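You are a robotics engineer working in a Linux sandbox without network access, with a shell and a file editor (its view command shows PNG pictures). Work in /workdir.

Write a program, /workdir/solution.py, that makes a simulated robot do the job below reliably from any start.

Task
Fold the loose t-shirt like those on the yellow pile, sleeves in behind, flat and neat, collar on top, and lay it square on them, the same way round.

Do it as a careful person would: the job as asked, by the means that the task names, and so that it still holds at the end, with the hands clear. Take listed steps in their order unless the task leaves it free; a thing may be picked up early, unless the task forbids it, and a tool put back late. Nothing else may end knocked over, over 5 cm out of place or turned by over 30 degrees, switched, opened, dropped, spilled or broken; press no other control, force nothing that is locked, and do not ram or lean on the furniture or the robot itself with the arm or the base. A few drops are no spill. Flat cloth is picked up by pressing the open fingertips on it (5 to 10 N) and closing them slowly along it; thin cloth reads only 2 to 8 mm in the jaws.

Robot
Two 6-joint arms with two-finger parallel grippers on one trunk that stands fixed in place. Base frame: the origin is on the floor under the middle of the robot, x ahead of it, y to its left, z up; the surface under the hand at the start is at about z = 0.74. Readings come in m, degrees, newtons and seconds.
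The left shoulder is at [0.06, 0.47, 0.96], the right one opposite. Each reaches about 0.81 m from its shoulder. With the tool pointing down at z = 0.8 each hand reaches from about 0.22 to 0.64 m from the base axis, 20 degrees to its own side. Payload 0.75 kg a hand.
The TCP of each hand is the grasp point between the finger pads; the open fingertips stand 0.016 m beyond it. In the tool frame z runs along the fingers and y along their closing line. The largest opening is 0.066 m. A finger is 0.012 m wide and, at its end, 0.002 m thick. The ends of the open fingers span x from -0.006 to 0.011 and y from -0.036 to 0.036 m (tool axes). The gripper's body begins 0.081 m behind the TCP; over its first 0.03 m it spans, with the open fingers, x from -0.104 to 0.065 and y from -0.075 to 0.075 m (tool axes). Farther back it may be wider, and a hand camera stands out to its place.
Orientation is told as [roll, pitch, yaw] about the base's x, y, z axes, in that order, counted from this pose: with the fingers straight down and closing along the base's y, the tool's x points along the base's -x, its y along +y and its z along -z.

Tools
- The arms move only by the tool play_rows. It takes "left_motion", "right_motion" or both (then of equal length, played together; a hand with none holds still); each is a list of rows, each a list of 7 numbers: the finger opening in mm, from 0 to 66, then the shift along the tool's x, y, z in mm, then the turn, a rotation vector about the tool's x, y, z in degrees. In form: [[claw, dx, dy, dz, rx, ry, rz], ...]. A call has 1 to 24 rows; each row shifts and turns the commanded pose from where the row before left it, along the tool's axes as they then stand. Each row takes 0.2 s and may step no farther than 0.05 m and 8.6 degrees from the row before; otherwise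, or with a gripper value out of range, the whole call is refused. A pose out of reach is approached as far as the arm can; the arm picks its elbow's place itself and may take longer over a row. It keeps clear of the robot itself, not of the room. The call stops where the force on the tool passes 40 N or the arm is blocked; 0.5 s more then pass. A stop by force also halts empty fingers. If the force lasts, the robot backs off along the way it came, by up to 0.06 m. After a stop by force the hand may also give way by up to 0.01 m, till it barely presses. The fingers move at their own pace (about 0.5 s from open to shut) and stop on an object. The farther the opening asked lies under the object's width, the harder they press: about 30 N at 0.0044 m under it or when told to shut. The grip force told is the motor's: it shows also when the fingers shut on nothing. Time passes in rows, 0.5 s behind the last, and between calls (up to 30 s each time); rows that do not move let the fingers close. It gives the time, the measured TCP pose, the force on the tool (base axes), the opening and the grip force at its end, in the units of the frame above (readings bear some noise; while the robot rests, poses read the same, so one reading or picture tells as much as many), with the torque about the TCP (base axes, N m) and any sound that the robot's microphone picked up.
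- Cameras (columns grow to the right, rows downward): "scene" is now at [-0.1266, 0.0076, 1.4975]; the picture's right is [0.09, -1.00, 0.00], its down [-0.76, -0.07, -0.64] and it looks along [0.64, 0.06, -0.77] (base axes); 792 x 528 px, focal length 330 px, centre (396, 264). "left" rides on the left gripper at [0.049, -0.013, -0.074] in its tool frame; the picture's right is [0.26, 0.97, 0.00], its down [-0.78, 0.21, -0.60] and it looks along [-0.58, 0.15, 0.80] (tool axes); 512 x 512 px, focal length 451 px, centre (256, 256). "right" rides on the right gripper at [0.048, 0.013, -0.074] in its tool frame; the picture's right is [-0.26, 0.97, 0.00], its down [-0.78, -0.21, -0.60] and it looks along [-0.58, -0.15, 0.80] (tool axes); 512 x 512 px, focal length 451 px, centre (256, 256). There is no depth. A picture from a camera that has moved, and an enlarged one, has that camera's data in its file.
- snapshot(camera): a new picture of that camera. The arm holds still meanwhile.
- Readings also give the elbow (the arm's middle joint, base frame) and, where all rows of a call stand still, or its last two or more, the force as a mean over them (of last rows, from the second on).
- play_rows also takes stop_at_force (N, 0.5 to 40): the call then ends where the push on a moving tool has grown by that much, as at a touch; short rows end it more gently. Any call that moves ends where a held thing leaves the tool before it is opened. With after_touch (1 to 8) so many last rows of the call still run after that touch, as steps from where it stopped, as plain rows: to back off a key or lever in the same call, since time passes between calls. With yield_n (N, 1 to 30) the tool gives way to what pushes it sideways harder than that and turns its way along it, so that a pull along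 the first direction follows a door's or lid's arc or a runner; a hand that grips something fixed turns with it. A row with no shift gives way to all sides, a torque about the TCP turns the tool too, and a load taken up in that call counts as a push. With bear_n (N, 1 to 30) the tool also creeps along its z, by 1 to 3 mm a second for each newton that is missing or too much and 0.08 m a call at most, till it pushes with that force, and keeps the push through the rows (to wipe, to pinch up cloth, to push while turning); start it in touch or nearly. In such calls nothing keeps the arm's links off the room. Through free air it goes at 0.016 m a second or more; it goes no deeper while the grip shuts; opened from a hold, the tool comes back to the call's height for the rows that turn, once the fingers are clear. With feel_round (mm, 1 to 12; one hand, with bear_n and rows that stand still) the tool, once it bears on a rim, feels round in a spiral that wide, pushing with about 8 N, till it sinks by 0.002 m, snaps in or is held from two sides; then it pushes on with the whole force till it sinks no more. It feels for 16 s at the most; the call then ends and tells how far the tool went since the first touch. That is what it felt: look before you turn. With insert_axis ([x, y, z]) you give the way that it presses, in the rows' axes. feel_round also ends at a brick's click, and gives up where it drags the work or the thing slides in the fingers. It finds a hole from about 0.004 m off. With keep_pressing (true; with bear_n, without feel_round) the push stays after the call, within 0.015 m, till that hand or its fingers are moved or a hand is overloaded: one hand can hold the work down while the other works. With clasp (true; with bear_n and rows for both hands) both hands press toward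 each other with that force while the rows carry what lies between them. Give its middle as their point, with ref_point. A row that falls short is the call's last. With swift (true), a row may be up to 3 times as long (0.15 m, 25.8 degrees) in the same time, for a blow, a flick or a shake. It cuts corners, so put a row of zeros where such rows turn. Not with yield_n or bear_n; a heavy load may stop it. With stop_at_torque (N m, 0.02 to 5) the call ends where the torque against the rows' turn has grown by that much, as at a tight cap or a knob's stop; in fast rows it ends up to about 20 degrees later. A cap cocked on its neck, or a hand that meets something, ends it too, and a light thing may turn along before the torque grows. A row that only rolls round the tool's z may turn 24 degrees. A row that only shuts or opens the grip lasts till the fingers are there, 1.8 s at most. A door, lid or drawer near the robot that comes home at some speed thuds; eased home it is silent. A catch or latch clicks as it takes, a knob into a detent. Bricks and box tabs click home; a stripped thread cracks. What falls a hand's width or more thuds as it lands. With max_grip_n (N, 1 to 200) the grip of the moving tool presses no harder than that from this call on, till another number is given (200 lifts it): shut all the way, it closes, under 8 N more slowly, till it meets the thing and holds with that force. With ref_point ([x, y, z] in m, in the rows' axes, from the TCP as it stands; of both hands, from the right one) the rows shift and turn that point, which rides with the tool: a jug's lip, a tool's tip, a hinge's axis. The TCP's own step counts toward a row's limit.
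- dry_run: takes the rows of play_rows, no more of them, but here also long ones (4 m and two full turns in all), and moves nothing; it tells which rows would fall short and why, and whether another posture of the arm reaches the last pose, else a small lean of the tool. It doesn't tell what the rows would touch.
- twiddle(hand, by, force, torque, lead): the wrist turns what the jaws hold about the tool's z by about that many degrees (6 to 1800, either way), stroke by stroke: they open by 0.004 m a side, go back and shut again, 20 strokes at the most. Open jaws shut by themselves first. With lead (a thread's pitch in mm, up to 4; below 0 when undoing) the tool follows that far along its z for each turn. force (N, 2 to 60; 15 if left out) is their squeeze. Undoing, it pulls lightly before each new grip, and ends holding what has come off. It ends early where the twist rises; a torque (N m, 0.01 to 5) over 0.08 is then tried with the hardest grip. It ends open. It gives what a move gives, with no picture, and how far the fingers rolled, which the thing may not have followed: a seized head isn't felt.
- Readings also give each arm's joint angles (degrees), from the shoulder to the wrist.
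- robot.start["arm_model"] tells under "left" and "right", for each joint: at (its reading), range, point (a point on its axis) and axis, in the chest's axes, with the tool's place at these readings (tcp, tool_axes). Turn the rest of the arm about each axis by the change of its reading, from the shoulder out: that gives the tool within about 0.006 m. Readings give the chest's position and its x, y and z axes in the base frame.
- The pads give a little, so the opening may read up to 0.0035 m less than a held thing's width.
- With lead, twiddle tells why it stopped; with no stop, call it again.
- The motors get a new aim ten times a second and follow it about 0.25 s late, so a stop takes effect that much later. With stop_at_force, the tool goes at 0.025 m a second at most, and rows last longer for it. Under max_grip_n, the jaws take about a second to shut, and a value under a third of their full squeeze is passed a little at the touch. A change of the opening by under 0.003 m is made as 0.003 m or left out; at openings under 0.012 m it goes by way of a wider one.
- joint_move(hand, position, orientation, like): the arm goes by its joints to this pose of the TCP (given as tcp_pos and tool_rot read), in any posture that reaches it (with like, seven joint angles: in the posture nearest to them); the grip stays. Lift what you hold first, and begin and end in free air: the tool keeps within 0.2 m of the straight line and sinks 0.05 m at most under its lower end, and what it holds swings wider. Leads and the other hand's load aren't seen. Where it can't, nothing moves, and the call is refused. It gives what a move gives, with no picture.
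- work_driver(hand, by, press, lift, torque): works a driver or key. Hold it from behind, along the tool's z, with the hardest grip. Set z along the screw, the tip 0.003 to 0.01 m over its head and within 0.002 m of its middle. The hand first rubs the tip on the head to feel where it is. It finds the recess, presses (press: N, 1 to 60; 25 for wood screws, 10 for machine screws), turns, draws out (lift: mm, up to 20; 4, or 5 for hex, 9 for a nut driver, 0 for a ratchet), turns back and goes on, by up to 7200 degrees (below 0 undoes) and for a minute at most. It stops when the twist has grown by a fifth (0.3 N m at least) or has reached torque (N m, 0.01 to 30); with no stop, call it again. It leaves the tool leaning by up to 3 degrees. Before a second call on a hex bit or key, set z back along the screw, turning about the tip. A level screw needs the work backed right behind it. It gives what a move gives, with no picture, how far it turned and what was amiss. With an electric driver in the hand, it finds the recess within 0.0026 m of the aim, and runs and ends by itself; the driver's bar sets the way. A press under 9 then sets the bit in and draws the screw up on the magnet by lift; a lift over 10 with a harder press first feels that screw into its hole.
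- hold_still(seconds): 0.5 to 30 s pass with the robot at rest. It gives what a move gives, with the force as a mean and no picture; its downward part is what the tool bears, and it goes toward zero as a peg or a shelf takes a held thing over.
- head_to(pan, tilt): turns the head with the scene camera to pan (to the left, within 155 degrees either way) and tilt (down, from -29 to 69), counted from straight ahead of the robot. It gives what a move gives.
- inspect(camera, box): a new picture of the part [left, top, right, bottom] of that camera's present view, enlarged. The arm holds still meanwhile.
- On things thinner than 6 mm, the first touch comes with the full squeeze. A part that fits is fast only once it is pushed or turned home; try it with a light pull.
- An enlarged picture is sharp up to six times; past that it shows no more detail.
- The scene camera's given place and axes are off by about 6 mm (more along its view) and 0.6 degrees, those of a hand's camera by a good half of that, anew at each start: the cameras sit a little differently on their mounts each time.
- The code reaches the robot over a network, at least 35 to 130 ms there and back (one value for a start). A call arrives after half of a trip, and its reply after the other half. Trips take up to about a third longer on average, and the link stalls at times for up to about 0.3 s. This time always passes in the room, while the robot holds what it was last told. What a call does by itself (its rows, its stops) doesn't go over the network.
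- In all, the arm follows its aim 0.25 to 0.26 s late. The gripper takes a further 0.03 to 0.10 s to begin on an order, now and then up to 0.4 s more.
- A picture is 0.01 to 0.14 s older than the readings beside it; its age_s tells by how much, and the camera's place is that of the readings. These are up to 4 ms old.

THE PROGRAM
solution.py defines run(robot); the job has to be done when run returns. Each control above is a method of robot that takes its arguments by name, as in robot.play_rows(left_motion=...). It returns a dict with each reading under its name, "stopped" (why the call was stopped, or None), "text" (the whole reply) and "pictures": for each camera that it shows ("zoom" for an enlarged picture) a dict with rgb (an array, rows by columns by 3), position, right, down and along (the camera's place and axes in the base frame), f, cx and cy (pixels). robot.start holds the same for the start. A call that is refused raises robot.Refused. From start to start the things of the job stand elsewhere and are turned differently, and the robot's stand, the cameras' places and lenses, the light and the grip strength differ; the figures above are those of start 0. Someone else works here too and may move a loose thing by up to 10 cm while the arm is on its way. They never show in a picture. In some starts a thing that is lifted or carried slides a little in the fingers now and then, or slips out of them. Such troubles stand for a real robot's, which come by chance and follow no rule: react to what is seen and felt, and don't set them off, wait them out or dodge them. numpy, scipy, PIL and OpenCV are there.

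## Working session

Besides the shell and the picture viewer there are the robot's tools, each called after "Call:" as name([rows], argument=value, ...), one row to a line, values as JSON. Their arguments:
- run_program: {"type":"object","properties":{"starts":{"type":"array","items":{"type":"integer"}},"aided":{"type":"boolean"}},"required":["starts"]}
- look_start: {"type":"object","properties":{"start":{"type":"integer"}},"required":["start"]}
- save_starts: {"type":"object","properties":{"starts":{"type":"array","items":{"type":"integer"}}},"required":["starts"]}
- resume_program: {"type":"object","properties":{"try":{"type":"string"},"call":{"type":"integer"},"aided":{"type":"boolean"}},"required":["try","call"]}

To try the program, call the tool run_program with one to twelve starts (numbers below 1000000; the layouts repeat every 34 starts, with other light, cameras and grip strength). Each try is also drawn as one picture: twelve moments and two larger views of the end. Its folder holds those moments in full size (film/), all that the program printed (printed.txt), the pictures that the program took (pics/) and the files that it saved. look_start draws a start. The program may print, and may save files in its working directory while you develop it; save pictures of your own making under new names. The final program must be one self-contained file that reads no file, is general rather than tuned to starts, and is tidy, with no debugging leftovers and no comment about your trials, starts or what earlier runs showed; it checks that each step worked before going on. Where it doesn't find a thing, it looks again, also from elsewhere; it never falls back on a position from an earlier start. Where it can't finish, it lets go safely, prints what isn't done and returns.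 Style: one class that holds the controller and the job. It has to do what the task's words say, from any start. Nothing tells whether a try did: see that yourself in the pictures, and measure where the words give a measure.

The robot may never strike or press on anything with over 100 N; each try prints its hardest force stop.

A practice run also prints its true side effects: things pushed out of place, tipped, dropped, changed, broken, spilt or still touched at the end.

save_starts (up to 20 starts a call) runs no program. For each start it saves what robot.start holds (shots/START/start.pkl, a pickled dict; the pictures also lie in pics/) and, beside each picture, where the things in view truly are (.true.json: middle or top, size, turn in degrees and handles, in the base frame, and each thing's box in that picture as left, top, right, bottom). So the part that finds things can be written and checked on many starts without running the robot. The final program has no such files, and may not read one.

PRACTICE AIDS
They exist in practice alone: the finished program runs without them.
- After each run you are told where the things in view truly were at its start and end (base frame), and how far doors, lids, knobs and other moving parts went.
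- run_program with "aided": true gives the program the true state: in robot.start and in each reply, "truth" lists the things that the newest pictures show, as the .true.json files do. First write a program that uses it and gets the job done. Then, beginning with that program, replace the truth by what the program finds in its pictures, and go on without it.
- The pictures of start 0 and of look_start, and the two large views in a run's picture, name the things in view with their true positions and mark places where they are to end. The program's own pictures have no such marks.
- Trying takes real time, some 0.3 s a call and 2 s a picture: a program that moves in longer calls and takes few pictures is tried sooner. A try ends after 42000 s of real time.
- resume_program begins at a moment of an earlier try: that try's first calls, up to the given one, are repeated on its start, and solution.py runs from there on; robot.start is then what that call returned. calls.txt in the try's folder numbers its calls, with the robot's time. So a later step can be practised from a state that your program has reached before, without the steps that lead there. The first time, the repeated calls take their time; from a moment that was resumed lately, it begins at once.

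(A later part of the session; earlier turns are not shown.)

```bash
cd /workdir; cat dev/job.py
```

```text
class Unfinished(Exception):
    """A step could not be done."""


@dataclass
class Bite:
    """A pinch at the cloth's edge: one finger on the cloth, the other on the table beside it."""
    edge: np.ndarray        # the point of the outline that is taken
    out: float              # heading from the cloth over that point
    yaw: float              # of the tool
    lean: int = 0
    depth: float = 0.030    # of the inner finger inside the edge
    width: float = 0.038    # of the opening
    top: float = 0.0        # height of the cloth's layers
    shift: np.ndarray = None

    @property
    def inner(self):
        return self.edge - self.depth * heading(self.out)

    @property
    def middle(self):
        return self.inner + self.width / 2 * heading(self.out)


class ShirtFolder:
    PARK = {"left": (np.array([0.28, 0.49, 1.045]), tool(-30), 38),
            "right": (np.array([0.30, -0.30, 1.035]), tool(30), 38)}
    FOLD = 0.094
    PRESS = 0.010
    SPREAD = 0.004
    DROP = 0.018
    BRUSH = 0.008
    SIDE_BITE = (0.030, 0.038)
    HEM_BITE = (0.030, 0.038)
    HEM_TO = 0.435
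    CARRY = ("u", 0.030, 0.038)
    PILE_HEIGHT = 0.063

    def __init__(self, robot):
        self.robot = robot
        self.reading = robot.start
        self.goal = {hand: (*self.pose(hand), 1000 * min(self.gap(hand), 0.066)) for hand in HANDS}
        self.mounts = {hand: [] for hand in HANDS}
        self.offset = {hand: np.zeros(3) for hand in HANDS}
        self.box = None

    def note(self, *words):
        pass

    # Arms

    def pose(self, hand):
        """The place of the fingertips' middle and the tool's axes, as read."""
        axes = Rotation.from_euler("xyz", self.reading[f"{hand}_tool_rot"], degrees=True).as_matrix() @ DOWNWARD
        return self.reading[f"{hand}_tcp_pos"] + axes @ TIP, axes

    def gap(self, hand):
        return self.reading[f"{hand}_finger_gap"]

    def move(self, stations, step=0.046):
        """Go through stations of {hand: (tip, axes, opening in mm)}; False if the robot stopped early."""
        path, last = [], self.goal
        for station in stations:
            station = {hand: (tip, leaned(hand, tip, axes), gap) for hand, (tip, axes, gap) in station.items()}
            count = max(max(np.linalg.norm(tip - last[hand][0]) / step,
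                            np.degrees(np.linalg.norm(twist(last[hand][1], axes))) / 8.5)
                        for hand, (tip, axes, _) in station.items())
            for share in np.linspace(0, 1, int(count) + 2)[1:]:
                path.append({hand: (last[hand][0] + share * (tip - last[hand][0]), blend(last[hand][1], axes, share),
                                    last[hand][2] + share * (gap - last[hand][2]))
                             for hand, (tip, axes, gap) in station.items()})
            last = station
        return all(self.play(path[i:i + 24]) for i in range(0, len(path), 24))

    def play(self, path):
        motions = {}
        for hand in path[0]:
            rows = motions[f"{hand}_motion"] = []
            for tip, axes, gap in (row[hand] for row in path):
                old_tip, old_axes, _ = self.goal[hand]
                shift = old_axes.T @ (tip - axes @ TIP - old_tip) + TIP
                rows.append(np.r_[np.clip(gap, 0, 66), 1000 * shift, np.degrees(twist(old_axes, axes))].tolist())
                self.goal[hand] = tip, axes, gap
        self.reading = self.robot.play_rows(**motions)
        stopped = self.reading["stopped"] or "now the measured" in self.reading["text"]
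        if stopped:
            for hand in path[0]:
                self.goal[hand] = *self.pose(hand), self.goal[hand][2]
        return not stopped

    def park(self):
        self.move([self.PARK])
        if any(np.linalg.norm(self.pose(hand)[0] - self.goal[hand][0]) > 0.02 for hand in HANDS):
            self.goal = {hand: (*self.pose(hand), self.goal[hand][2]) for hand in HANDS}
            self.move([self.PARK])

    # Eyes

    def table_picture(self, name):
        if self.box is None:
            self.robot.head_to(pan=15, tilt=50)
            pic = self.robot.snapshot(camera="scene")["pictures"]["scene"]
            uv = project(pic, [flat((x, y)) for x in (0.2, 0.8) for y in (-0.34, 0.62)])
            size = np.array(pic["rgb"].shape[1::-1]) - 1
            self.box = np.clip([uv.min(0), uv.max(0)], 0, size).astype(int).ravel().tolist()
        return self.robot.inspect(camera="scene", box=self.box)["pictures"]["zoom"]

    def hand_picture(self, hand, name):
        pic = dict(self.robot.snapshot(camera=hand)["pictures"][hand])
        error = mount_error(pic, *self.pose(hand), self.gap(hand)) if self.gap(hand) > 0.02 else None
        if error is not None:
            self.mounts[hand].append(error)
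        if self.mounts[hand]:
            right, down = np.median(self.mounts[hand], 0)
            pic["position"] = pic["position"] + right * pic["right"] + down * pic["down"]
        return pic

    def look(self, name, near, height=0.003):
        """Clear the view and take the outline of the cloth that lies nearest to a place."""
        self.park()
        self.pic = self.table_picture(name)
        found = outlines(self.pic, TABLE + height)
        if not found:
            raise Unfinished("the shirt is not in sight")
        self.outline = min(found, key=lambda c: np.linalg.norm(centroid(c) - near[:2]))

    def find_pile(self, near, size=None):
        outline = min(outlines(self.pic, TABLE), key=lambda c: np.linalg.norm(centroid(c) - near[:2]))
        frame, size, misfit = fit_box(self.pic["position"], outline, size)
        frame[2] = near[2] + (frame[2] - near[2] + 45) % 90 - 45
        self.note("pile", frame, size, misfit)
        return frame, size

    def track(self, frame, keep):
        """The shirt's frame anew, from the part of its outline that is not folded."""
        model = self.shirt["outline"][keep(self.shirt["outline"])]
        points = frame[:2] + model @ spin(frame[2]).T
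        about = points.mean(0)
        shift, angle, share = register(self.outline, points[::4], about, 0.04, 12)
        self.note("track", shift, angle, share)
        return np.r_[(frame[:2] - about - shift) @ spin(angle) + about, frame[2] - angle]

    def aim(self, hand, bite, span, z, name):
        """Set the bite by where the hand's own camera sees the cloth's edge."""
        points = border(self.hand_picture(hand, name), z) - bite.shift[:2]
        points = points[np.linalg.norm(points - bite.edge[:2], axis=1) < 0.065]
        if len(points) < 25:
            self.note("no border", hand)
            return False
        shift, angle, share = register(self.outline, points, bite.edge[:2], span)
        self.note("aim", hand, len(points), 1000 * shift, 1000 * (bite.shift[:2] + shift), angle, round(share, 2))
        if share > 0.6:
            bite.shift = bite.shift + np.r_[shift, 0]
        return share > 0.6

    # Handling cloth

    def slide(self, frame, goal, spots, top=0.0, via=None):
        """Press on the cloth at spots {hand: (u, v, tool's yaw midway)} and take its frame to the goal."""
        centre = np.mean([spot[:2] for spot in spots.values()], 0)
        start, end = place(frame, *centre), place(goal, *centre)
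        via = (start + end) / 2 if via is None else flat(via)

        def station(share, height):
            at = (1 - share) ** 2 * start + 2 * share * (1 - share) * via + share ** 2 * end
            now = np.r_[at[:2], frame[2] + share * (goal[2] - frame[2])]
            poses = {}
            for hand, (u, v, yaw) in spots.items():
                arm = np.array([u, v]) - centre
                arm += unit(arm) * self.SPREAD * min(1, 3 * share)
                poses[hand] = place(now, *arm, height), tool(yaw + (share - 0.5) * (goal[2] - frame[2])), 30
            return poses

        way = max(np.linalg.norm(place(goal, u, v) - place(frame, u, v)) for u, v, _ in spots.values())
        shares = np.linspace(0, 1, int(max(way / 0.022, abs(goal[2] - frame[2]) / 6, 3)) + 2)
        self.move([station(0, top + 0.06), station(0, top + 0.02)])
        for hand in spots:
            if not self.mounts[hand]:
                self.hand_picture(hand, "mount")
        self.move([station(0, top + 0.004), station(0, -0.008)] + [station(share, -0.008) for share in shares]
                  + [station(1, height) for height in (-0.008, top + 0.02, top + 0.06)])

    def pinch(self, bites):
        """Take the cloth with both hands; a hand that shuts on nothing tries again."""
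        axes = {hand: level(hand, bite.middle, bite.yaw, bite.lean) for hand, bite in bites.items()}
        for hand, bite in bites.items():
            bite.shift = self.offset[hand].copy()

        def over(hands, height, low=False):
            poses = {}
            for hand in hands:
                bite = bites[hand]
                tip = bite.middle + bite.shift + (height + bite.top * (0.15 if low else 1)) * UP
                if low:
                    tip -= 0.5 * self.PRESS * unit(flat(tip) - flat(SHOULDER[hand]))
                poses[hand] = tip, axes[hand], 1000 * bite.width
            return poses

        todo = list(bites)
        self.move([over(todo, 0.075), over(todo, 0.02)])
        for attempt in range(3):
            for hand in todo:
                self.aim(hand, bites[hand], 0.028, TABLE + 0.002 + bites[hand].top / 2, "above")
                self.offset[hand] = self.offset[hand] if attempt else bites[hand].shift.copy()
            self.move([over(todo, 0.018), over(todo, 0.008)]
                      + [over(todo, height, True) for height in (0.0, -self.PRESS, -self.PRESS)])
            for hand in todo:
                bite = bites[hand]
                self.note("pressed", hand, 1000 * local(np.r_[(bite.middle + bite.shift)[:2], bite.out], self.pose(hand)[0]))
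                self.hand_picture(hand, "pressed")
            count = int(max(1000 * bites[hand].width - 9 for hand in todo) / 5) + 2
            gaps = {hand: [*np.linspace(1000 * bites[hand].width, 9, count)[1:], 0] for hand in todo}
            self.play([{hand: (*self.goal[hand][:2], gaps[hand][i]) for hand in todo} for i in range(count)])
            for hand in todo:
                self.hand_picture(hand, "pinched")
            todo = [hand for hand in todo if self.gap(hand) < 0.0008]
            if not todo:
                return
            self.move([over(todo, 0.02), over(todo, 0.02)])
        raise Unfinished("the fingers got no hold of the cloth")

    def swing(self, swings, count):
        """Carry held edges over in half circles: {hand: (travel, tool's turn, lean and height at the end)}."""
        stations = [{} for _ in range(count)]
        for hand, (travel, end, height) in swings.items():
            start, axes = flat(self.pose(hand)[0]), self.goal[hand][1]
            for station, share in zip(stations, np.linspace(0, 1, count + 1)[1:]):
                along = (share + (1 - np.cos(np.pi * share)) / 2) / 2
                up = 0.45 * np.linalg.norm(travel) * np.sin(np.pi * share) + 0.003 + share * (height - 0.003)
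                station[hand] = start + along * travel + up * UP, blend(axes, end, share), 0
        return self.move(stations)

    def release(self, ahead, opening=26):
        steps = ((0, 0), (0, 0), (0.4, 0.004), (0.8, 0.016), (1, 0.04), (1, 0.08))
        self.move([{hand: (tip + share * ahead + up * UP, axes, opening) for hand, (tip, axes, _) in self.goal.items()}
                   for share, up in steps])

    # The job

    def fold_side(self, frame, side):
        """Fold one side over with its sleeve; the shirt lies with its collar to the left."""
        yaw = frame[2]
        bites = {"left": Bite(place(frame, *(self.shirt["cuff"] * [1, side])), yaw + 76 * side, yaw - 180 - 14 * side),
                 "right": Bite(place(frame, 0, self.shirt["half"] * side), yaw + 135 * side, yaw + 45 * side)}
        ends = {"left": tool(yaw - 180 + 14 * side), "right": tool(yaw - 30 * side)}
        for bite in bites.values():
            bite.depth, bite.width = self.SIDE_BITE
        self.pinch(bites)
        swings = {}
        for hand, bite in bites.items():
            beyond = abs(local(frame, bite.inner)[1]) - self.FOLD
            swings[hand] = heading(yaw - 90 * side) * (2 * beyond - 0.004), ends[hand], self.DROP
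        self.swing(swings, 14)
        self.table_picture("held")
        self.release(heading(yaw - 90 * side) * self.BRUSH)
        self.look("side", place(frame, 0.2, 0))

    def fold_sides(self):
        frame, self.shirt = measure_shirt(self.outline)
        goal = np.array([0.513, -0.19, 90])
        self.slide(frame, goal, {"left": (0.33, 0.09, -45), "right": (0.11, -0.09, 45)}, via=(0.505, -0.09))
        self.look("turned", place(goal, 0.2, 0))
        frame = self.track(goal, lambda uv: uv[:, 0] > -1)
        self.fold_side(frame, 1)
        frame = self.track(frame, lambda uv: uv[:, 1] < -0.02)
        goal = np.array([0.335, -0.18, 90])
        self.slide(frame, goal, {"left": (0.395, 0.01, -60), "right": (0.07, 0.0, 60)}, top=0.008)
        self.look("nearer", place(goal, 0.2, 0))
        frame = self.track(goal, lambda uv: uv[:, 1] < -0.02)
        self.fold_side(frame, -1)

    def find_strip(self, yaw):
        corners, yaw = fit_corners(self.outline, yaw)
        frame = np.r_[corners[:2].mean(0), yaw]
        self.note("strip", frame, 1000 * local(frame, corners).ravel())
        return frame, corners

    def fold_hem(self):
        frame, _ = self.find_strip(90)
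        goal = np.array([0.643, -0.04, 200])
        self.slide(frame, goal, {"left": (0.36, 0.0, -45), "right": (0.08, 0.0, 45)}, top=0.015, via=(0.47, -0.02))
        self.look("round", place(goal, 0.2, 0), 0.005)
        frame, corners = self.find_strip(goal[2])
        yaw = frame[2] - 180
        bites = {"left": Bite(flat(corners[1]), yaw + 45, yaw - 45, 0, *self.HEM_BITE, top=0.008),
                 "right": Bite(flat(corners[0]), yaw - 55, yaw + 35, 0, *self.HEM_BITE, top=0.008)}
        self.pinch(bites)
        swings = {}
        for hand, bite in bites.items():
            travel = heading(frame[2]) * (self.HEM_TO - 2 * local(frame, bite.inner)[0])
            swings[hand] = travel, tool(yaw - SIDE[hand] * 135, 32), 0.032
        self.swing(swings, 22)
        self.table_picture("held")
        self.release(heading(frame[2]) * 0.004)
        self.look("half", place(frame, 0.33, 0), 0.015)
        return yaw

    def fetch_pile(self, pile, goal):
        """Press on the pile and draw it to where both hands reach over it."""
        def station(share, height):
            at = pile + share * (goal - pile)
            return {"left": (flat(at, self.PILE_HEIGHT + height), tool(at[2] - (pile[2] + goal[2]) / 2), 62)}

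        shares = np.linspace(0, 1, int(np.linalg.norm((goal - pile)[:2]) / 0.02) + 2)
        self.move([station(0, 0.07), station(0, 0.02)])
        self.hand_picture("left", "pile")
        self.move([station(0, 0.003), station(0, -0.014)] + [station(share, -0.014) for share in shares]
                  + [station(1, height) for height in (-0.014, 0.02)])
        self.hand_picture("left", "pile")
        self.move([station(1, 0.07)])

    def lay_on_pile(self, yaw, pile):
        """Lift the packet by its fold and lay it over the pile, which turns its front up."""
        corners, yaw = fit_corners(self.outline, yaw)
        frame = np.r_[corners[2:].mean(0), yaw]
        self.note("packet", frame, 1000 * local(frame, corners).ravel())
        length = self.shirt["length"] - self.HEM_TO / 2 - 0.008
        mode, *size = self.CARRY
        bites = {}
        for hand, corner in (("left", corners[3]), ("right", corners[2])):
            s = SIDE[hand]
            if mode == "u":
                bites[hand] = Bite(flat(corner) - 0.026 * heading(yaw + 90 * s), yaw, yaw - 90 * s, 33, *size, top=0.025)
            if mode == "d":
                bites[hand] = Bite(flat(corner) - 0.006 * heading(yaw + 45 * s), yaw + 45 * s, yaw - 45 * s, 28, *size, top=0.025)
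        self.pinch(bites)
        held = {hand: local(frame, self.pose(hand)[0] - self.offset[hand]) for hand in HANDS}
        axes = {hand: self.goal[hand][1] for hand in HANDS}

        def station(at, u, height):
            return {hand: (place(at, u, held[hand][1], height) + self.offset[hand],
                           turn(UP, at[2] - yaw) @ axes[hand], 0) for hand in HANDS}

        hang = length - 0.02
        edge, rest = 0.11, -length / 2 + 0.018
        radius = edge + 0.03 - rest - 0.045
        first = np.mean([uv[0] for uv in held.values()])
        self.move([station(frame, first - 0.03 * np.sin(np.pi * share), 0.003 + (hang + 0.04) * share)
                   for share in np.linspace(0, 1, 11)[1:]])
        self.table_picture("hang")
        beside = np.r_[place(pile, edge + 0.03, -0.21)[:2], pile[2]]
        high = self.PILE_HEIGHT + radius
        self.move([station(beside, 0, high), station(pile, edge + 0.03, high)], step=0.02)
        self.table_picture("over")
        stations = []
        for angle in np.radians(np.linspace(0, 90, 16)[1:]):
            u = edge + 0.03 * np.cos(angle) - (edge - rest) * np.sin(angle)
            stations.append(station(pile, u, self.PILE_HEIGHT + 0.028 + (radius - 0.028) * np.cos(angle)))
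        self.move(stations)
        self.table_picture("laid")
        self.release(-0.008 * heading(pile[2]), 32)

    def push_pile(self, pile, home):
        """Push the pile along an arc with the left hand's fingertips, low on its right or near side."""
        swing = np.clip(home[2] - pile[2], -45, 45)
        way = local(np.r_[pile[:2], pile[2] + swing / 2], home)
        side, reach = (90, 0.092) if way[1] > 0.6 * way[0] else (0, 0.11)
        ahead, across = way @ spin(side)
        contact = np.clip(-reach * across / ahead - 0.01 * np.radians(swing) / ahead, -0.06, 0.06)
        self.note("push", side, way, swing, contact)

        def station(share, back, height):
            angle = swing * share
            size = np.sinc(angle / 360) / np.sinc(swing / 360) * share
            at = pile[:2] + spin(pile[2] + angle / 2) @ way * size
            frame = np.r_[at, pile[2] + angle + side]
            return {"left": (place(frame, -reach - back, contact, height), tool(frame[2], 35), 62)}

        shares = np.linspace(0, 1, int(np.linalg.norm(way) / 0.018) + 2)
        self.move([station(0, 0.035, 0.2), station(0, 0.035, 0.04), station(0, 0.03, 0.012), station(0, 0.015, 0.01)]
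                  + [station(share, 0, 0.01) for share in shares]
                  + [station(1, 0, 0.01), station(1, 0.035, 0.02), station(1, 0.045, 0.2)])

    def work(self):
        self.look("start", np.array([0.48, 0.0]))
        home, size = self.find_pile(np.array([0.45, 0.46, 0]))
        self.fold_sides()
        yaw = self.fold_hem()
        self.finish(yaw, size)

    def finish(self, yaw, size):
        home, _ = self.find_pile(np.array([0.45, 0.46, 0]), size)
        packet = centroid(self.outline)
        goal = np.array([0.375, 0.2, -18])
        self.fetch_pile(home, goal)
        self.look("fetched", packet, 0.015)
        pile, _ = self.find_pile(goal, size)
        self.lay_on_pile(yaw, pile)
        for attempt in range(3):
            self.look("stack", pile)
            pile, _ = self.find_pile(pile if not attempt else home, size + [0.01, 0.01, 0.028])
            if np.linalg.norm((pile - home)[:2]) < 0.025 or attempt == 2:
                break
            self.push_pile(pile, home)
```

```bash
cd /workdir; cat dev/devlog.py dev/ids.py dev/e6.py dev/fake2.py dev/show.py dev/crop.py
```

```text
import pickle, time, traceback
np.set_printoptions(precision=3, suppress=True, linewidth=220)
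_LOG = open('log.txt', 'w')
class Dev(ShirtFolder):
    k = 0; t0 = time.time()
    def note(self, *words):
        print(*[w.round(1) if isinstance(w, np.ndarray) and w.size and np.abs(w).max() > 3 and len(w) != 3 else w for w in words], file=_LOG, flush=True)
    def save(self, name, pic, reply=None):
        self.k += 1
        pickle.dump({'pic': pic, 'read': {k: v for k, v in self.reading.items() if k != 'pictures'}, 'outline': getattr(self, 'outline', None), 'truth': self.robot.truth}, open(f'v{self.k:02d}_{name}.pkl', 'wb'))
    def table_picture(self, name='table'):
        pic = super().table_picture(name); self.save(name, pic)
        self.note(f'== v{self.k:02d} {name} call={self.robot.n} t={self.reading["time"]:.0f} real={time.time()-self.t0:.0f}')
        for t in self.robot.truth or []:
            if 'loose' in t['name']: self.note('   truth', {k: v for k, v in t.items() if k not in ('box', 'name')})
        self.note('   piles', [(t['centre'], round(t['yaw'] + 90)) for t in self.robot.truth or [] if t['name'] == 'folded t-shirt'])
        return pic
    def hand_picture(self, hand, name='hand'):
        pic = super().hand_picture(hand, name); self.save(f'{name}_{hand}', pic)
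        if name == 'mount': self.note('mount', hand, 1000 * np.array(self.mounts[hand]))
        return pic
    def play(self, path, **kw):
        want = dict(path[-1]); ok = super().play(path, **kw); l = self.reading
        text = [x for x in l['text'].split('\n') if x and not x.startswith(('left_', 'right_', 'time', 'chest', 'head', 'left joints', 'right joints', 'stops so far', 'truth'))]
        self.note(f'  #{self.robot.n} n={len(path)}', *[f"{h[0]}:{self.pose(h)[0]} e={(1000*(self.pose(h)[0]-want[h][0])).round().astype(int)} F={np.round(l[h+'_wrist_force']).astype(int)} g={1000*self.gap(h):.1f}" for h in want], l['stopped'] or '', text or '')
        return ok
class Counter:
    def __init__(s, robot): s._r = robot; s.n = 0; s.start = robot.start; s.Refused = robot.Refused; s.truth = None
    def __getattr__(s, name):
        def call(**kw):
            s.n += 1; r = getattr(s._r, name)(**kw); s.truth = r.get('truth'); return r
        return call
IDS={0: [0.304, 0.182, 1.07, 0.277, -0.087, 1.05], 1: [0.323, 0.146, 1.042, 0.33, -0.13, 1.038], 2: [0.321, 0.151, 1.048, 0.33, -0.129, 1.038], 3: [0.324, 0.144, 1.016, 0.282, -0.064, 1.032], 4: [0.359, 0.214, 0.993, 0.281, -0.072, 1.066], 5: [0.325, 0.142, 1.059, 0.337, -0.109, 0.993], 6: [0.374, 0.188, 1.009, 0.335, -0.114, 0.99], 7: [0.352, 0.225, 0.981, 0.398, -0.127, 0.968], 8: [0.345, 0.237, 1.027, 0.399, -0.125, 0.968], 9: [0.322, 0.148, 1.044, 0.273, -0.098, 1.063], 10: [0.361, 0.211, 1.028, 0.335, -0.116, 1.044], 11: [0.32, 0.152, 1.046, 0.338, -0.108, 1.026], 12: [0.322, 0.146, 1.027, 0.343, -0.087, 0.995], 13: [0.366, 0.202, 0.98, 0.343, -0.086, 0.996], 14: [0.368, 0.199, 0.977, 0.283, -0.06, 1.032], 15: [0.425, 0.259, 1.013, 0.281, -0.068, 1.045], 16: [0.371, 0.194, 1.028, 0.34, -0.102, 1.031], 17: [0.321,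 0.15, 1.015, 0.27, -0.105, 1.061], 18: [0.395, 0.255, 0.988, 0.338, -0.105, 0.997], 19: [0.388, 0.215, 0.999, 0.338, -0.103, 0.979]}
def start_id(robot):
    v=np.array(robot.start['left_tcp_pos']+robot.start['right_tcp_pos'])
    return min(IDS,key=lambda s:np.abs(np.array(IDS[s])-v).sum())
def run(robot):
    sid = start_id(robot); job = Dev(Counter(robot))
    job.SPREAD = (0.0, 0.004, 0.008)[sid % 3]
    job.DROP, job.BRUSH = ((0.018, 0.008), (0.035, 0.008), (0.016, 0.025), (0.035, 0.025))[sid % 4]
    job.SIDE_BITE = (0.026, 0.035) if sid in (2, 5, 7, 8) else (0.030, 0.038)
    job.HEM_BITE = (0.036, 0.044) if sid % 2 else (0.030, 0.038)
    job.HEM_TO = 0.435 if sid < 6 else 0.45
    job.CARRY = (('u', .030, .038), ('u', .042, .052), ('d', .040, .050), ('u', .036, .046), ('d', .050, .060), ('u', .052, .062))[sid % 6]
    job.note('start', sid, job.SPREAD, job.DROP, job.BRUSH, job.SIDE_BITE, job.HEM_BITE, job.HEM_TO, job.CARRY)
    try: job.work()
    except Exception: job.note(traceback.format_exc())
"""Kinematic check with ideal outlines."""
import sys, os, numpy as np, cv2
from fake import Fake
os.makedirs('/tmp/fk',exist_ok=True); os.chdir('/tmp/fk')
BODY=np.array([[0,y,z] for y in(-.075,-.04,0,.04,.075) for z in(-.081,-.11)]+[[x,y,z] for x in(-.104,-.06,.065) for y in(-.02,.02) for z in(-.081,-.11)]+[[0,0,z] for z in (0.016,-0.03,-.15,-.2)])
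class F2(Fake):
    worst=1
    def play_rows(s,left_motion=None,right_motion=None,**k):
        n=len(left_motion or right_motion); assert n<=24; t=s.t; best=1; plat=1
        for i in range(n):
            r=super().play_rows(left_motion and left_motion[i:i+1],right_motion and right_motion[i:i+1],**k); s.n-=1
            B={h:BODY@s.R[h].T+s.p[h] for h in s.p}
            best=min(best,np.linalg.norm(B['left'][:,None]-B['right'][None],axis=2).min())
            for h in B:
                low=B[h][B[h][:,2]<0.87]
                if len(low): plat=min(plat,low[:,0].min())
        s.t=t+0.2*n+0.7; s.n+=1; r['time']=s.t
        if best<0.06: print('  close',s.n,round(best,3),s.p)
        if plat<0.17: print('  platform',s.n,round(plat,3),s.p)
        return r
for sid in sys.argv[1:]:
    g={}; exec(compile(open('/workdir/solution.py').read(),'solution','exec'),g)
    J=g['ShirtFolder']; place=g['place']; look=J.look; fp=J.find_pile
    def rect(frame,u0,u1,v=0.094):
        K=[place(frame,*p)[:2] for p in((u0,v),(u0,-v),(u1,-v),(u1,v),(u0,v))]
        return np.vstack([np.linspace(a,b,100) for a,b in zip(K,K[1:])])
    def look2(s,name,near,height=0.003):
        s.park(); s.pic=s.table_picture(name)
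        if name=='start':
            half=[(0,0),(0,.166),(.263,.166),(.254,.205),(.346,.254),(.404,.155),(.45,.052),(.434,0)]
            K=[place([.2485,.028,5],*p)[:2] for p in half+[(u,-v) for u,v in half[::-1]]]
            s.outline=np.vstack([np.linspace(a,b,int(np.linalg.norm(a-b)/.002)+1) for a,b in zip(K,K[1:])])
        if name=='side': s.outline=rect([.35,-.18,90],0,.44)
        if name=='round': s.outline=rect([.64,-.04,200],0,.44)
        if name=='half': s.outline=rect([.652,-.036,200],.215,.44)
    HOME=np.array(eval(os.environ.get('HOME_POSE','[0.5,0.45,22.]')))
    J.look=look2; J.track=lambda s,f,k:f; J.aim=lambda *a:True
    J.find_pile=lambda s,near,size=None:(HOME if near[1]>0.4 else np.array(near,float),np.array([.185,.168,.063]))
    f=F2(int(sid)); g['run'](f); print(sid,'time',round(f.t,1),'calls',f.n)
    log=open('log.txt').read()
    if 'Traceback' in log: print(log[log.index('Traceback'):])
"""show.py out cols height mode patterns... ; mode raw|ortho; patterns are globs of pkl files under runs/"""
import sys, glob, pickle, numpy as np, cv2
from geo import ortho
def load(f): return pickle.load(open(f,'rb'))['pic']
def sheet(ims, names, cols, h, out):
    ims=[cv2.resize(i,(int(i.shape[1]*h/i.shape[0]),h),interpolation=cv2.INTER_AREA if i.shape[0]>h else cv2.INTER_CUBIC) for i in ims]
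    for i,n in zip(ims,names): cv2.putText(i,n,(4,h-6),0,0.45,(255,255,255),1,cv2.LINE_AA)
    rows=[np.hstack(ims[i:i+cols]) for i in range(0,len(ims),cols)]
    W=max(r.shape[1] for r in rows)
    cv2.imwrite('/workdir/view/'+out,np.vstack([np.pad(r,((0,0),(0,W-r.shape[1]),(0,0))) for r in rows])[...,::-1])
def bright(im):
    g=np.clip(190/max(np.percentile(im[...,0],97),1),0.8,2.0)
    return np.clip(im*g,0,255).astype(np.uint8)
if __name__=='__main__':
    out,cols,h,mode=sys.argv[1],int(sys.argv[2]),int(sys.argv[3]),sys.argv[4]
    files=[f for p in sys.argv[5:] for f in sorted(glob.glob('/workdir/runs/'+p+'.pkl'),key=lambda f:(int(f.split('/')[-2].split('start')[1].split('_')[0]) if 'start' in f.split('/')[-2] else 0,f))]
    ims=[]
    for f in files:
        p=load(f)
        if mode=='raw': im=p['rgb']
        elif mode=='ortho': im=ortho(p,z=0.748,x=(0.2,0.75),y=(-0.24,0.32))
        elif mode=='strip': im=ortho(p,z=0.75,x=(0.2,0.75),y=(-0.16,0.22))
        elif mode=='pile': im=ortho(p,z=0.81,x=(0.22,0.68),y=(0.24,0.66))
        elif mode=='packet': im=ortho(p,z=0.755,x=(0.2,0.75),y=(-0.15,0.35))
        ims.append(bright(im))
    sheet(ims,[f.split('/')[-2].split('start')[-1]+':'+f.split('/')[-1][:-4] for f in files],cols,h,out)
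def tool_of(p,h):
    from lib import rpy2R
    st=pickle.load(open('/workdir/shots/0/start.pkl','rb')); q=st['pictures'][h]
    R=rpy2R(st[h+'_tool_rot']); M=R.T@np.stack([q['right'],q['down'],q['along']],1); o=R.T@(q['position']-st[h+'_tcp_pos'])
    R=np.stack([p['right'],p['down'],p['along']],1)@M.T
    return p['position']-R@o,R
"""crop.py out cols size half z patterns: ortho crops centred on the true loose shirt (or top pile)"""
import sys,glob,pickle,numpy as np
from show import *
out,cols,size,half,z=sys.argv[1],int(sys.argv[2]),int(sys.argv[3]),float(sys.argv[4]),float(sys.argv[5])
files=[f for p in sys.argv[6:] for f in sorted(glob.glob('/workdir/runs/'+p+'.pkl'),key=lambda f:(int(f.split('/')[-2].split('start')[1].split('_')[0]),f))]
ims=[]
for f in files:
    d=pickle.load(open(f,'rb')); T=[t for t in d['truth'] or [] if 'loose' in t['name']]
    c=T[0]['centre'] if T else d['outline'].mean(0)
    ims.append(bright(ortho(d['pic'],z=z,x=(c[0]-half,c[0]+half),y=(c[1]-half,c[1]+half),res=2*half/size)))
sheet(ims,[f.split('/')[-2].split('start')[-1]+':'+f.split('/')[-1][:-4] for f in files],cols,size,out)
```

```bash
cd /workdir; ls runs; ls runs/007_start11 | head -100; cat runs/007_start11/log.txt | cut -c1-260 | tail -70
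```

```text
002_start0
003_start0
003_start1
003_start2
003_start3
004_start0
004_start1
004_start2
004_start3
004_start4
004_start5
005_start0
005_start1
005_start2
005_start3
005_start4
005_start5
005_start6
005_start7
005_start8
005_start9
006_start0
006_start1
006_start10
006_start11
006_start2
006_start3
006_start4
006_start5
006_start6
006_start7
006_start8
006_start9
007_start0
007_start1
007_start10
007_start11
007_start2
007_start3
007_start4
007_start5
007_start6
007_start7
007_start8
007_start9
calls.txt
film
film.png
log.txt
pics
printed.txt
solution.py
v01_start.pkl
v02_mount_left.pkl
v03_mount_right.pkl
v04_turned.pkl
v05_above_left.pkl
v06_above_right.pkl
v07_pressed_left.pkl
v08_pressed_right.pkl
v09_pinched_left.pkl
v10_pinched_right.pkl
v11_held.pkl
v12_side.pkl
v13_nearer.pkl
v14_above_left.pkl
v15_above_right.pkl
v16_pressed_left.pkl
v17_pressed_right.pkl
v18_pinched_left.pkl
v19_pinched_right.pkl
v20_above_left.pkl
v21_pressed_left.pkl
v22_pinched_left.pkl
v23_above_left.pkl
v24_pressed_left.pkl
v25_pinched_left.pkl
v26_held.pkl
v27_side.pkl
v28_round.pkl
v29_above_left.pkl
v30_above_right.pkl
v31_pressed_left.pkl
v32_pressed_right.pkl
v33_pinched_left.pkl
v34_pinched_right.pkl
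v35_held.pkl
v36_half.pkl
v37_pile_left.pkl
v38_pile_left.pkl
v39_fetched.pkl
v40_above_left.pkl
v41_above_right.pkl
v42_pressed_left.pkl
v43_pressed_right.pkl
v44_pinched_left.pkl
v45_pinched_right.pkl
v46_hang.pkl
v47_over.pkl
v48_laid.pkl
v49_stack.pkl
v50_stack.pkl
   truth {'centre': [0.363, 0.035, 0.748], 'corners': [[0.263, -0.185, 0.742], [0.442, -0.193, 0.745], [0.443, 0.234, 0.743], [0.317, 0.254, 0.742]], 'top_z': 0.77, 'own_corners': [[0.387, -0.184, 0.758], [0.316, -0.188, 0.758], [0.384, 0.15, 0.758], [0.319, 0
   piles [([0.466, 0.507, 0.792], 0), ([0.472, 0.501, 0.771], 1), ([0.475, 0.505, 0.75], -1)]
strip [ 0.357 -0.19  87.022] [ -3.9  90.2   3.9 -90.2 430.7 -69.4 424.   69.3]
  #55 n=10 l:[0.375 0.168 0.778] e=[ 0 -2  2] F=[-3  4  2] g=30.9 r:[ 0.365 -0.111  0.783] e=[ 4 -1  7] F=[-2 -3  2] g=29.4  
  #56 n=24 l:[ 0.311 -0.168  0.747] e=[14 -2 14] F=[2 3 6] g=30.0 r:[ 0.584 -0.064  0.747] e=[ 9  1 14] F=[3 1 9] g=28.5  
  #57 n=3 l:[ 0.303 -0.158  0.789] e=[  6   8 -27] F=[-1  1 -3] g=30.3 r:[ 0.573 -0.066  0.795] e=[ -3  -2 -21] F=[-1  0 -2] g=29.4  
  #58 n=16 l:[0.278 0.489 1.037] e=[-2 -1 -8] F=[ 2 -1 -3] g=39.3 r:[ 0.303 -0.298  1.034] e=[ 3  2 -1] F=[6 3 2] g=38.4  
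== v28 round call=59 t=119 real=2316
   truth {'centre': [0.435, -0.125, 0.748], 'corners': [[0.219, -0.132, 0.744], [0.253, -0.252, 0.742], [0.679, -0.128, 0.743], [0.611, 0.036, 0.746]], 'top_z': 0.769, 'own_corners': [[0.625, -0.019, 0.757], [0.66, -0.078, 0.758], [0.319, -0.152, 0.753], [0.35
   piles [([0.466, 0.507, 0.792], 0), ([0.472, 0.501, 0.771], 1), ([0.475, 0.505, 0.75], -1)]
strip [  0.652  -0.044 200.205] [ -6.5  87.9   6.5 -87.9 438.5 -65.4 432.6  65. ]
  #60 n=16 l:[0.613 0.037 0.773] e=[4 4 4] F=[-4  4  2] g=45.3 r:[ 0.674 -0.122  0.776] e=[-2  4  7] F=[-8 -3  3] g=44.4  
aim left 73 [-8.5  0.5] [-8.8 10.8] 0.39 0.84
aim right 51 [-4.2  5.7] [-5. -3.] -0.75 1.0
  #63 n=5 l:[0.602 0.037 0.741] e=[5 0 8] F=[-2  3  4] g=45.3 r:[ 0.671 -0.115  0.748] e=[ 3  7 16] F=[-5 -3  7] g=44.1  
pressed left [2.97  0.076]
pressed right [-3.6  3.1]
  #66 n=9 l:[0.601 0.033 0.74 ] e=[ 4 -4  7] F=[ 1 -1  4] g=1.8 r:[ 0.669 -0.111  0.747] e=[ 2 11 15] F=[-1  1  6] g=3.0  
  #69 n=22 l:[ 0.246 -0.099  0.776] e=[7 1 3] F=[-3  7  1] g=1.8 r:[ 0.279 -0.254  0.783] e=[ 5  3 10] F=[1 1 2] g=2.4  
== v35 held call=70 t=140 real=2625
   truth {'centre': [0.354, -0.152, 0.755], 'corners': [[0.225, -0.122, 0.751], [0.271, -0.268, 0.76], [0.47, -0.192, 0.763], [0.408, -0.042, 0.768]], 'top_z': 0.787, 'own_corners': [[0.225, -0.122, 0.751], [0.271, -0.258, 0.747], [0.327, -0.148, 0.753], [0.35
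   piles []
  #71 n=6 l:[ 0.236 -0.096  0.83 ] e=[  1   6 -23] F=[-1  0 -3] g=25.8 r:[ 0.266 -0.261  0.846] e=[-4 -3 -7] F=[-1  1 -4] g=26.4  
  #72 n=15 l:[0.276 0.486 1.043] e=[-4 -4 -2] F=[-3 -1 -3] g=37.8 r:[ 0.299 -0.302  1.034] e=[-1 -2 -1] F=[-2 -2 -4] g=38.4  
== v36 half call=73 t=146 real=2670
   truth {'centre': [0.355, -0.151, 0.754], 'corners': [[0.213, -0.08, 0.745], [0.282, -0.286, 0.745], [0.471, -0.192, 0.762], [0.412, -0.041, 0.762]], 'top_z': 0.776, 'own_corners': [[0.224, -0.112, 0.749], [0.272, -0.257, 0.743], [0.327, -0.148, 0.753], [0.3
   piles [([0.466, 0.507, 0.792], 0), ([0.472, 0.501, 0.771], 1), ([0.475, 0.505, 0.75], -1)]
pile [ 0.462  0.504 -2.108] [0.188 0.168 0.061] 0.003413407036055731
  #74 n=8 l:[0.462 0.501 0.831] e=[ 0 -3  7] F=[1 0 2] g=61.5  
  #76 n=21 l:[0.373 0.205 0.811] e=[ -2   5 -13] F=[ 0  1 -2] g=61.5  
  #78 n=2 l:[0.372 0.204 0.861] e=[ -3   4 -13] F=[-1  1 -4] g=61.5  
  #79 n=8 l:[0.278 0.489 1.04 ] e=[-2 -1 -5] F=[ 0  0 -3] g=38.1 r:[ 0.3   -0.301  1.036] e=[ 0 -1  1] F=[ 0  0 -1] g=38.4  
== v39 fetched call=80 t=157 real=2710
   truth {'centre': [0.355, -0.151, 0.754], 'corners': [[0.213, -0.08, 0.745], [0.282, -0.286, 0.745], [0.471, -0.192, 0.762], [0.412, -0.041, 0.762]], 'top_z': 0.776, 'own_corners': [[0.224, -0.112, 0.749], [0.272, -0.257, 0.743], [0.327, -0.148, 0.753], [0.3
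   piles [([0.379, 0.203, 0.792], -13), ([0.381, 0.19, 0.771], -12), ([0.387, 0.197, 0.75], -15)]
pile [  0.376   0.202 -13.727] [0.188 0.168 0.061] 0.0029731998130731944
packet [ 0.449 -0.12  16.14 ] [-219.5  107.7 -208.1 -108.2    7.7  -84.8   -7.7   84.8]
  #81 n=16 l:[ 0.399 -0.059  0.788] e=[3 2 2] F=[-4  6  0] g=62.1 r:[ 0.448 -0.179  0.795] e=[0 4 9] F=[-2 -1  2] g=62.4  
aim left 60 [-1.   4.2] [-9.8 15. ] -3.36 1.0
aim right 54 [-0.4  4. ] [-5.4  1. ] -1.5 1.0
  #84 n=5 l:[ 0.395 -0.054  0.742] e=[ 2 -2  7] F=[0 1 2] g=62.1 r:[ 0.449 -0.175  0.755] e=[ 6  7 20] F=[-2 -3 17] g=62.4  
pressed left [0.4   2.654]
pressed right [3.3 3.2]
  #87 n=12 l:[ 0.394 -0.053  0.74 ] e=[ 2 -1  5] F=[0 1 1] g=13.5 r:[ 0.45  -0.174  0.753] e=[ 7  8 18] F=[-1 -1  5] g=14.4 stopped in row 10 (right hand): the held thing left the tool; the commanded pose is now the measured one ['stopped in row 10 (right hand
  #90 n=10 l:[ 0.399 -0.049  0.956] e=[ -5   1 -21] F=[ 0  0 -3] g=6.6 r:[ 0.436 -0.178  0.964] e=[ -4  -1 -14] F=[ 0  1 -4] g=7.2  
== v46 hang call=91 t=172 real=3004
   truth {'centre': [0.419, -0.124, 0.886], 'corners': [[0.336, -0.05, 0.818], [0.4, -0.22, 0.788], [0.461, -0.184, 0.855], [0.39, -0.042, 0.955]], 'top_z': 0.991, 'own_corners': [[0.376, -0.048, 0.796], [0.418, -0.212, 0.781], [0.417, -0.114, 0.839], [0.426, 
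   piles [([0.379, 0.203, 0.792], -13), ([0.381, 0.19, 0.771], -12), ([0.387, 0.197, 0.75], -15)]
  #92 n=17 l:[0.518 0.245 0.978] e=[  2   0 -10] F=[ 7 -1 -1] g=6.3 r:[0.492 0.116 0.987] e=[-1 -1 -1] F=[-8 -9 -3] g=7.2  
== v47 over call=93 t=176 real=3069
   truth {'centre': [0.501, 0.168, 0.907], 'corners': [[0.434, 0.109, 0.818], [0.506, 0.095, 0.854], [0.526, 0.247, 0.925], [0.482, 0.267, 0.827]], 'top_z': 1.014, 'own_corners': [[0.512, 0.247, 0.811], [0.459, 0.098, 0.806], [0.503, 0.165, 0.852], [0.476, 0.1
   piles [([0.379, 0.203, 0.792], -13), ([0.381, 0.19, 0.771], -12), ([0.387, 0.197, 0.75], -15)]
  #94 n=15 l:[0.298 0.296 0.837] e=[ 4 -3  5] F=[1 0 2] g=6.3 r:[0.276 0.171 0.836] e=[4 0 4] F=[1 2 2] g=7.2  
== v48 laid call=95 t=180 real=3138
   truth {'centre': [0.347, 0.214, 0.819], 'corners': [[0.257, 0.157, 0.814], [0.45, 0.11, 0.812], [0.49, 0.247, 0.81], [0.302, 0.313, 0.817]], 'top_z': 0.863, 'own_corners': [[0.437, 0.279, 0.816], [0.395, 0.09, 0.814], [0.407, 0.207, 0.813], [0.344, 0.141, 0
   piles [([0.379, 0.203, 0.792], -13), ([0.381, 0.19, 0.771], -12), ([0.387, 0.197, 0.75], -15)]
  #96 n=6 l:[0.282 0.3   0.909] e=[-5 -1 -3] F=[ 0 -1 -3] g=32.4 r:[0.265 0.17  0.878] e=[  1  -3 -34] F=[ 0  0 -3] g=32.1  
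  #97 n=11 l:[0.273 0.489 1.043] e=[-7 -1 -2] F=[-3 -1 -4] g=38.4 r:[ 0.3   -0.293  1.035] e=[0 7 0] F=[4 3 2] g=38.1  
== v49 stack call=98 t=190 real=3318
   truth {'centre': [0.345, 0.215, 0.816], 'corners': [[0.235, 0.166, 0.811], [0.451, 0.11, 0.811], [0.49, 0.247, 0.81], [0.277, 0.319, 0.829]], 'top_z': 0.843, 'own_corners': [[0.438, 0.279, 0.815], [0.395, 0.09, 0.814], [0.407, 0.207, 0.813], [0.346, 0.141, 
   piles [([0.379, 0.203, 0.792], -13), ([0.381, 0.19, 0.771], -12), ([0.387, 0.197, 0.75], -15)]
pile [  0.368   0.207 -14.619] [0.198 0.177 0.082] 0.0059102787776040035
push 90 [0.05  0.308] 12.511022045012837 0.007783045494923429
  #99 n=24 l:[0.362 0.174 0.748] e=[-5 -9 -3] F=[ 1 -9  2] g=60.3  
  #100 n=20 l:[0.446 0.369 0.928] e=[ -3   1 -13] F=[-1  0 -3] g=60.3  
  #101 n=15 l:[0.279 0.489 1.037] e=[-1 -1 -8] F=[ 0 -1 -3] g=39.3 r:[ 0.298 -0.296  1.035] e=[-2  4  0] F=[2 3 0] g=38.1  
== v50 stack call=102 t=204 real=3572
   truth {'centre': [0.427, 0.499, 0.816], 'corners': [[0.331, 0.426, 0.809], [0.554, 0.42, 0.811], [0.561, 0.562, 0.81], [0.337, 0.585, 0.827]], 'top_z': 0.843, 'own_corners': [[0.504, 0.581, 0.814], [0.504, 0.387, 0.813], [0.489, 0.504, 0.812], [0.444, 0.426
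   piles [([0.463, 0.494, 0.792], 0), ([0.469, 0.489, 0.771], 1), ([0.471, 0.492, 0.75], 0)]
pile [ 0.455  0.497 -3.317] [0.198 0.178 0.076] 0.00624039667788006
```

View /workdir/start0/pics/000_scene.png

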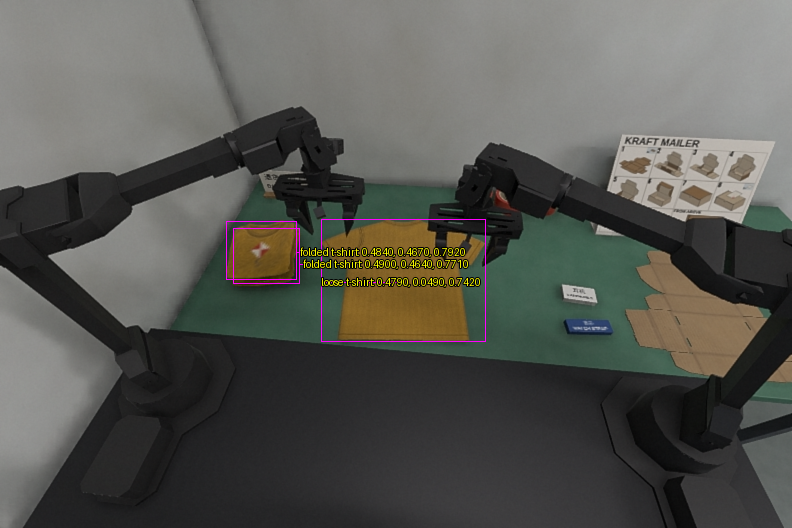

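```bash
cd /workdir/dev; python3 show.py a.png 4 420 ortho '007_start11/v*_turned' '007_start11/v*_side' '007_start11/v*_round' '007_start11/v*_half' '007_start11/v*_hang' '007_start11/v*_over' '007_start11/v49_stack'; cat geo.py
```

```text
import pickle, numpy as np, cv2
from lib import *
def ground(pic, uv, z):
    uv=np.asarray(uv,float)
    d = pic['along'] + ((uv[...,0:1]-pic['cx'])*pic['right'] + (uv[...,1:2]-pic['cy'])*pic['down'])/pic['f']
    return pic['position'] + d*((z-pic['position'][2])/d[...,2:3])
def ortho(pic, z=0.742, x=(0.15,0.85), y=(-0.35,0.70), res=0.001, grid=True):
    xs=np.arange(x[1],x[0],-res); ys=np.arange(y[1],y[0],-res)
    X,Y=np.meshgrid(xs,ys,indexing='ij')
    uv=proj(pic,np.stack([X,Y,np.full_like(X,z)],-1)).astype(np.float32)
    im=cv2.remap(pic['rgb'],uv[...,0],uv[...,1],cv2.INTER_CUBIC)
    if grid:
        for gx in np.arange(np.ceil(x[0]*10)/10,x[1],0.1):
            for gy in np.arange(np.ceil(y[0]*10)/10,y[1],0.1):
                c=(int(round((y[1]-gy)/res)),int(round((x[1]-gx)/res)))
                cv2.drawMarker(im,c,(255,255,255),cv2.MARKER_CROSS,7,1)
        for gx in np.arange(np.ceil(x[0]*10)/10,x[1],0.1): cv2.putText(im,f'{gx:.1f}',(2,int((x[1]-gx)/res)),0,0.4,(0,255,255))
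        for gy in np.arange(np.ceil(y[0]*10)/10,y[1],0.1): cv2.putText(im,f'{gy:.1f}',(int((y[1]-gy)/res),12),0,0.4,(0,255,255))
    return im
if __name__=='__main__':
    pic=pickle.load(open('../runs/002_start0/z0.pkl','rb'))['pic']
    im=ortho(pic,x=(0.1,0.95),y=(-0.4,0.8))
    for p in [[0.234, 0.194], [0.263, -0.138], [0.616, -0.193], [0.572, 0.31],[0.681,0.066]]:
        cv2.circle(im,(int((0.8-p[1])*1000),int((0.95-p[0])*1000)),3,(255,0,255),-1)
    cv2.imwrite('../view/a.png',im[...,::-1])
    im=ortho(pic,x=(0.1,0.95),y=(-0.4,0.8),grid=False)
    hsv=cv2.cvtColor(im,cv2.COLOR_RGB2HSV)
    m=((hsv[...,0]>10)&(hsv[...,0]<32)&(hsv[...,1]>130)).astype(np.uint8)
    c=max(cv2.findContours(m,cv2.RETR_EXTERNAL,cv2.CHAIN_APPROX_NONE)[0],key=cv2.contourArea)
    a=cv2.approxPolyDP(c,2.5,True)[:,0]
    P=np.stack([0.95-a[:,1]/1000,0.8-a[:,0]/1000],-1)
    th=np.radians(5); U=np.array([np.cos(th),np.sin(th)]); V=np.array([-U[1],U[0]])
    for p in P: print(p, ((p-[0.2485,0.028])@U).round(3), ((p-[0.2485,0.028])@V).round(3))
```

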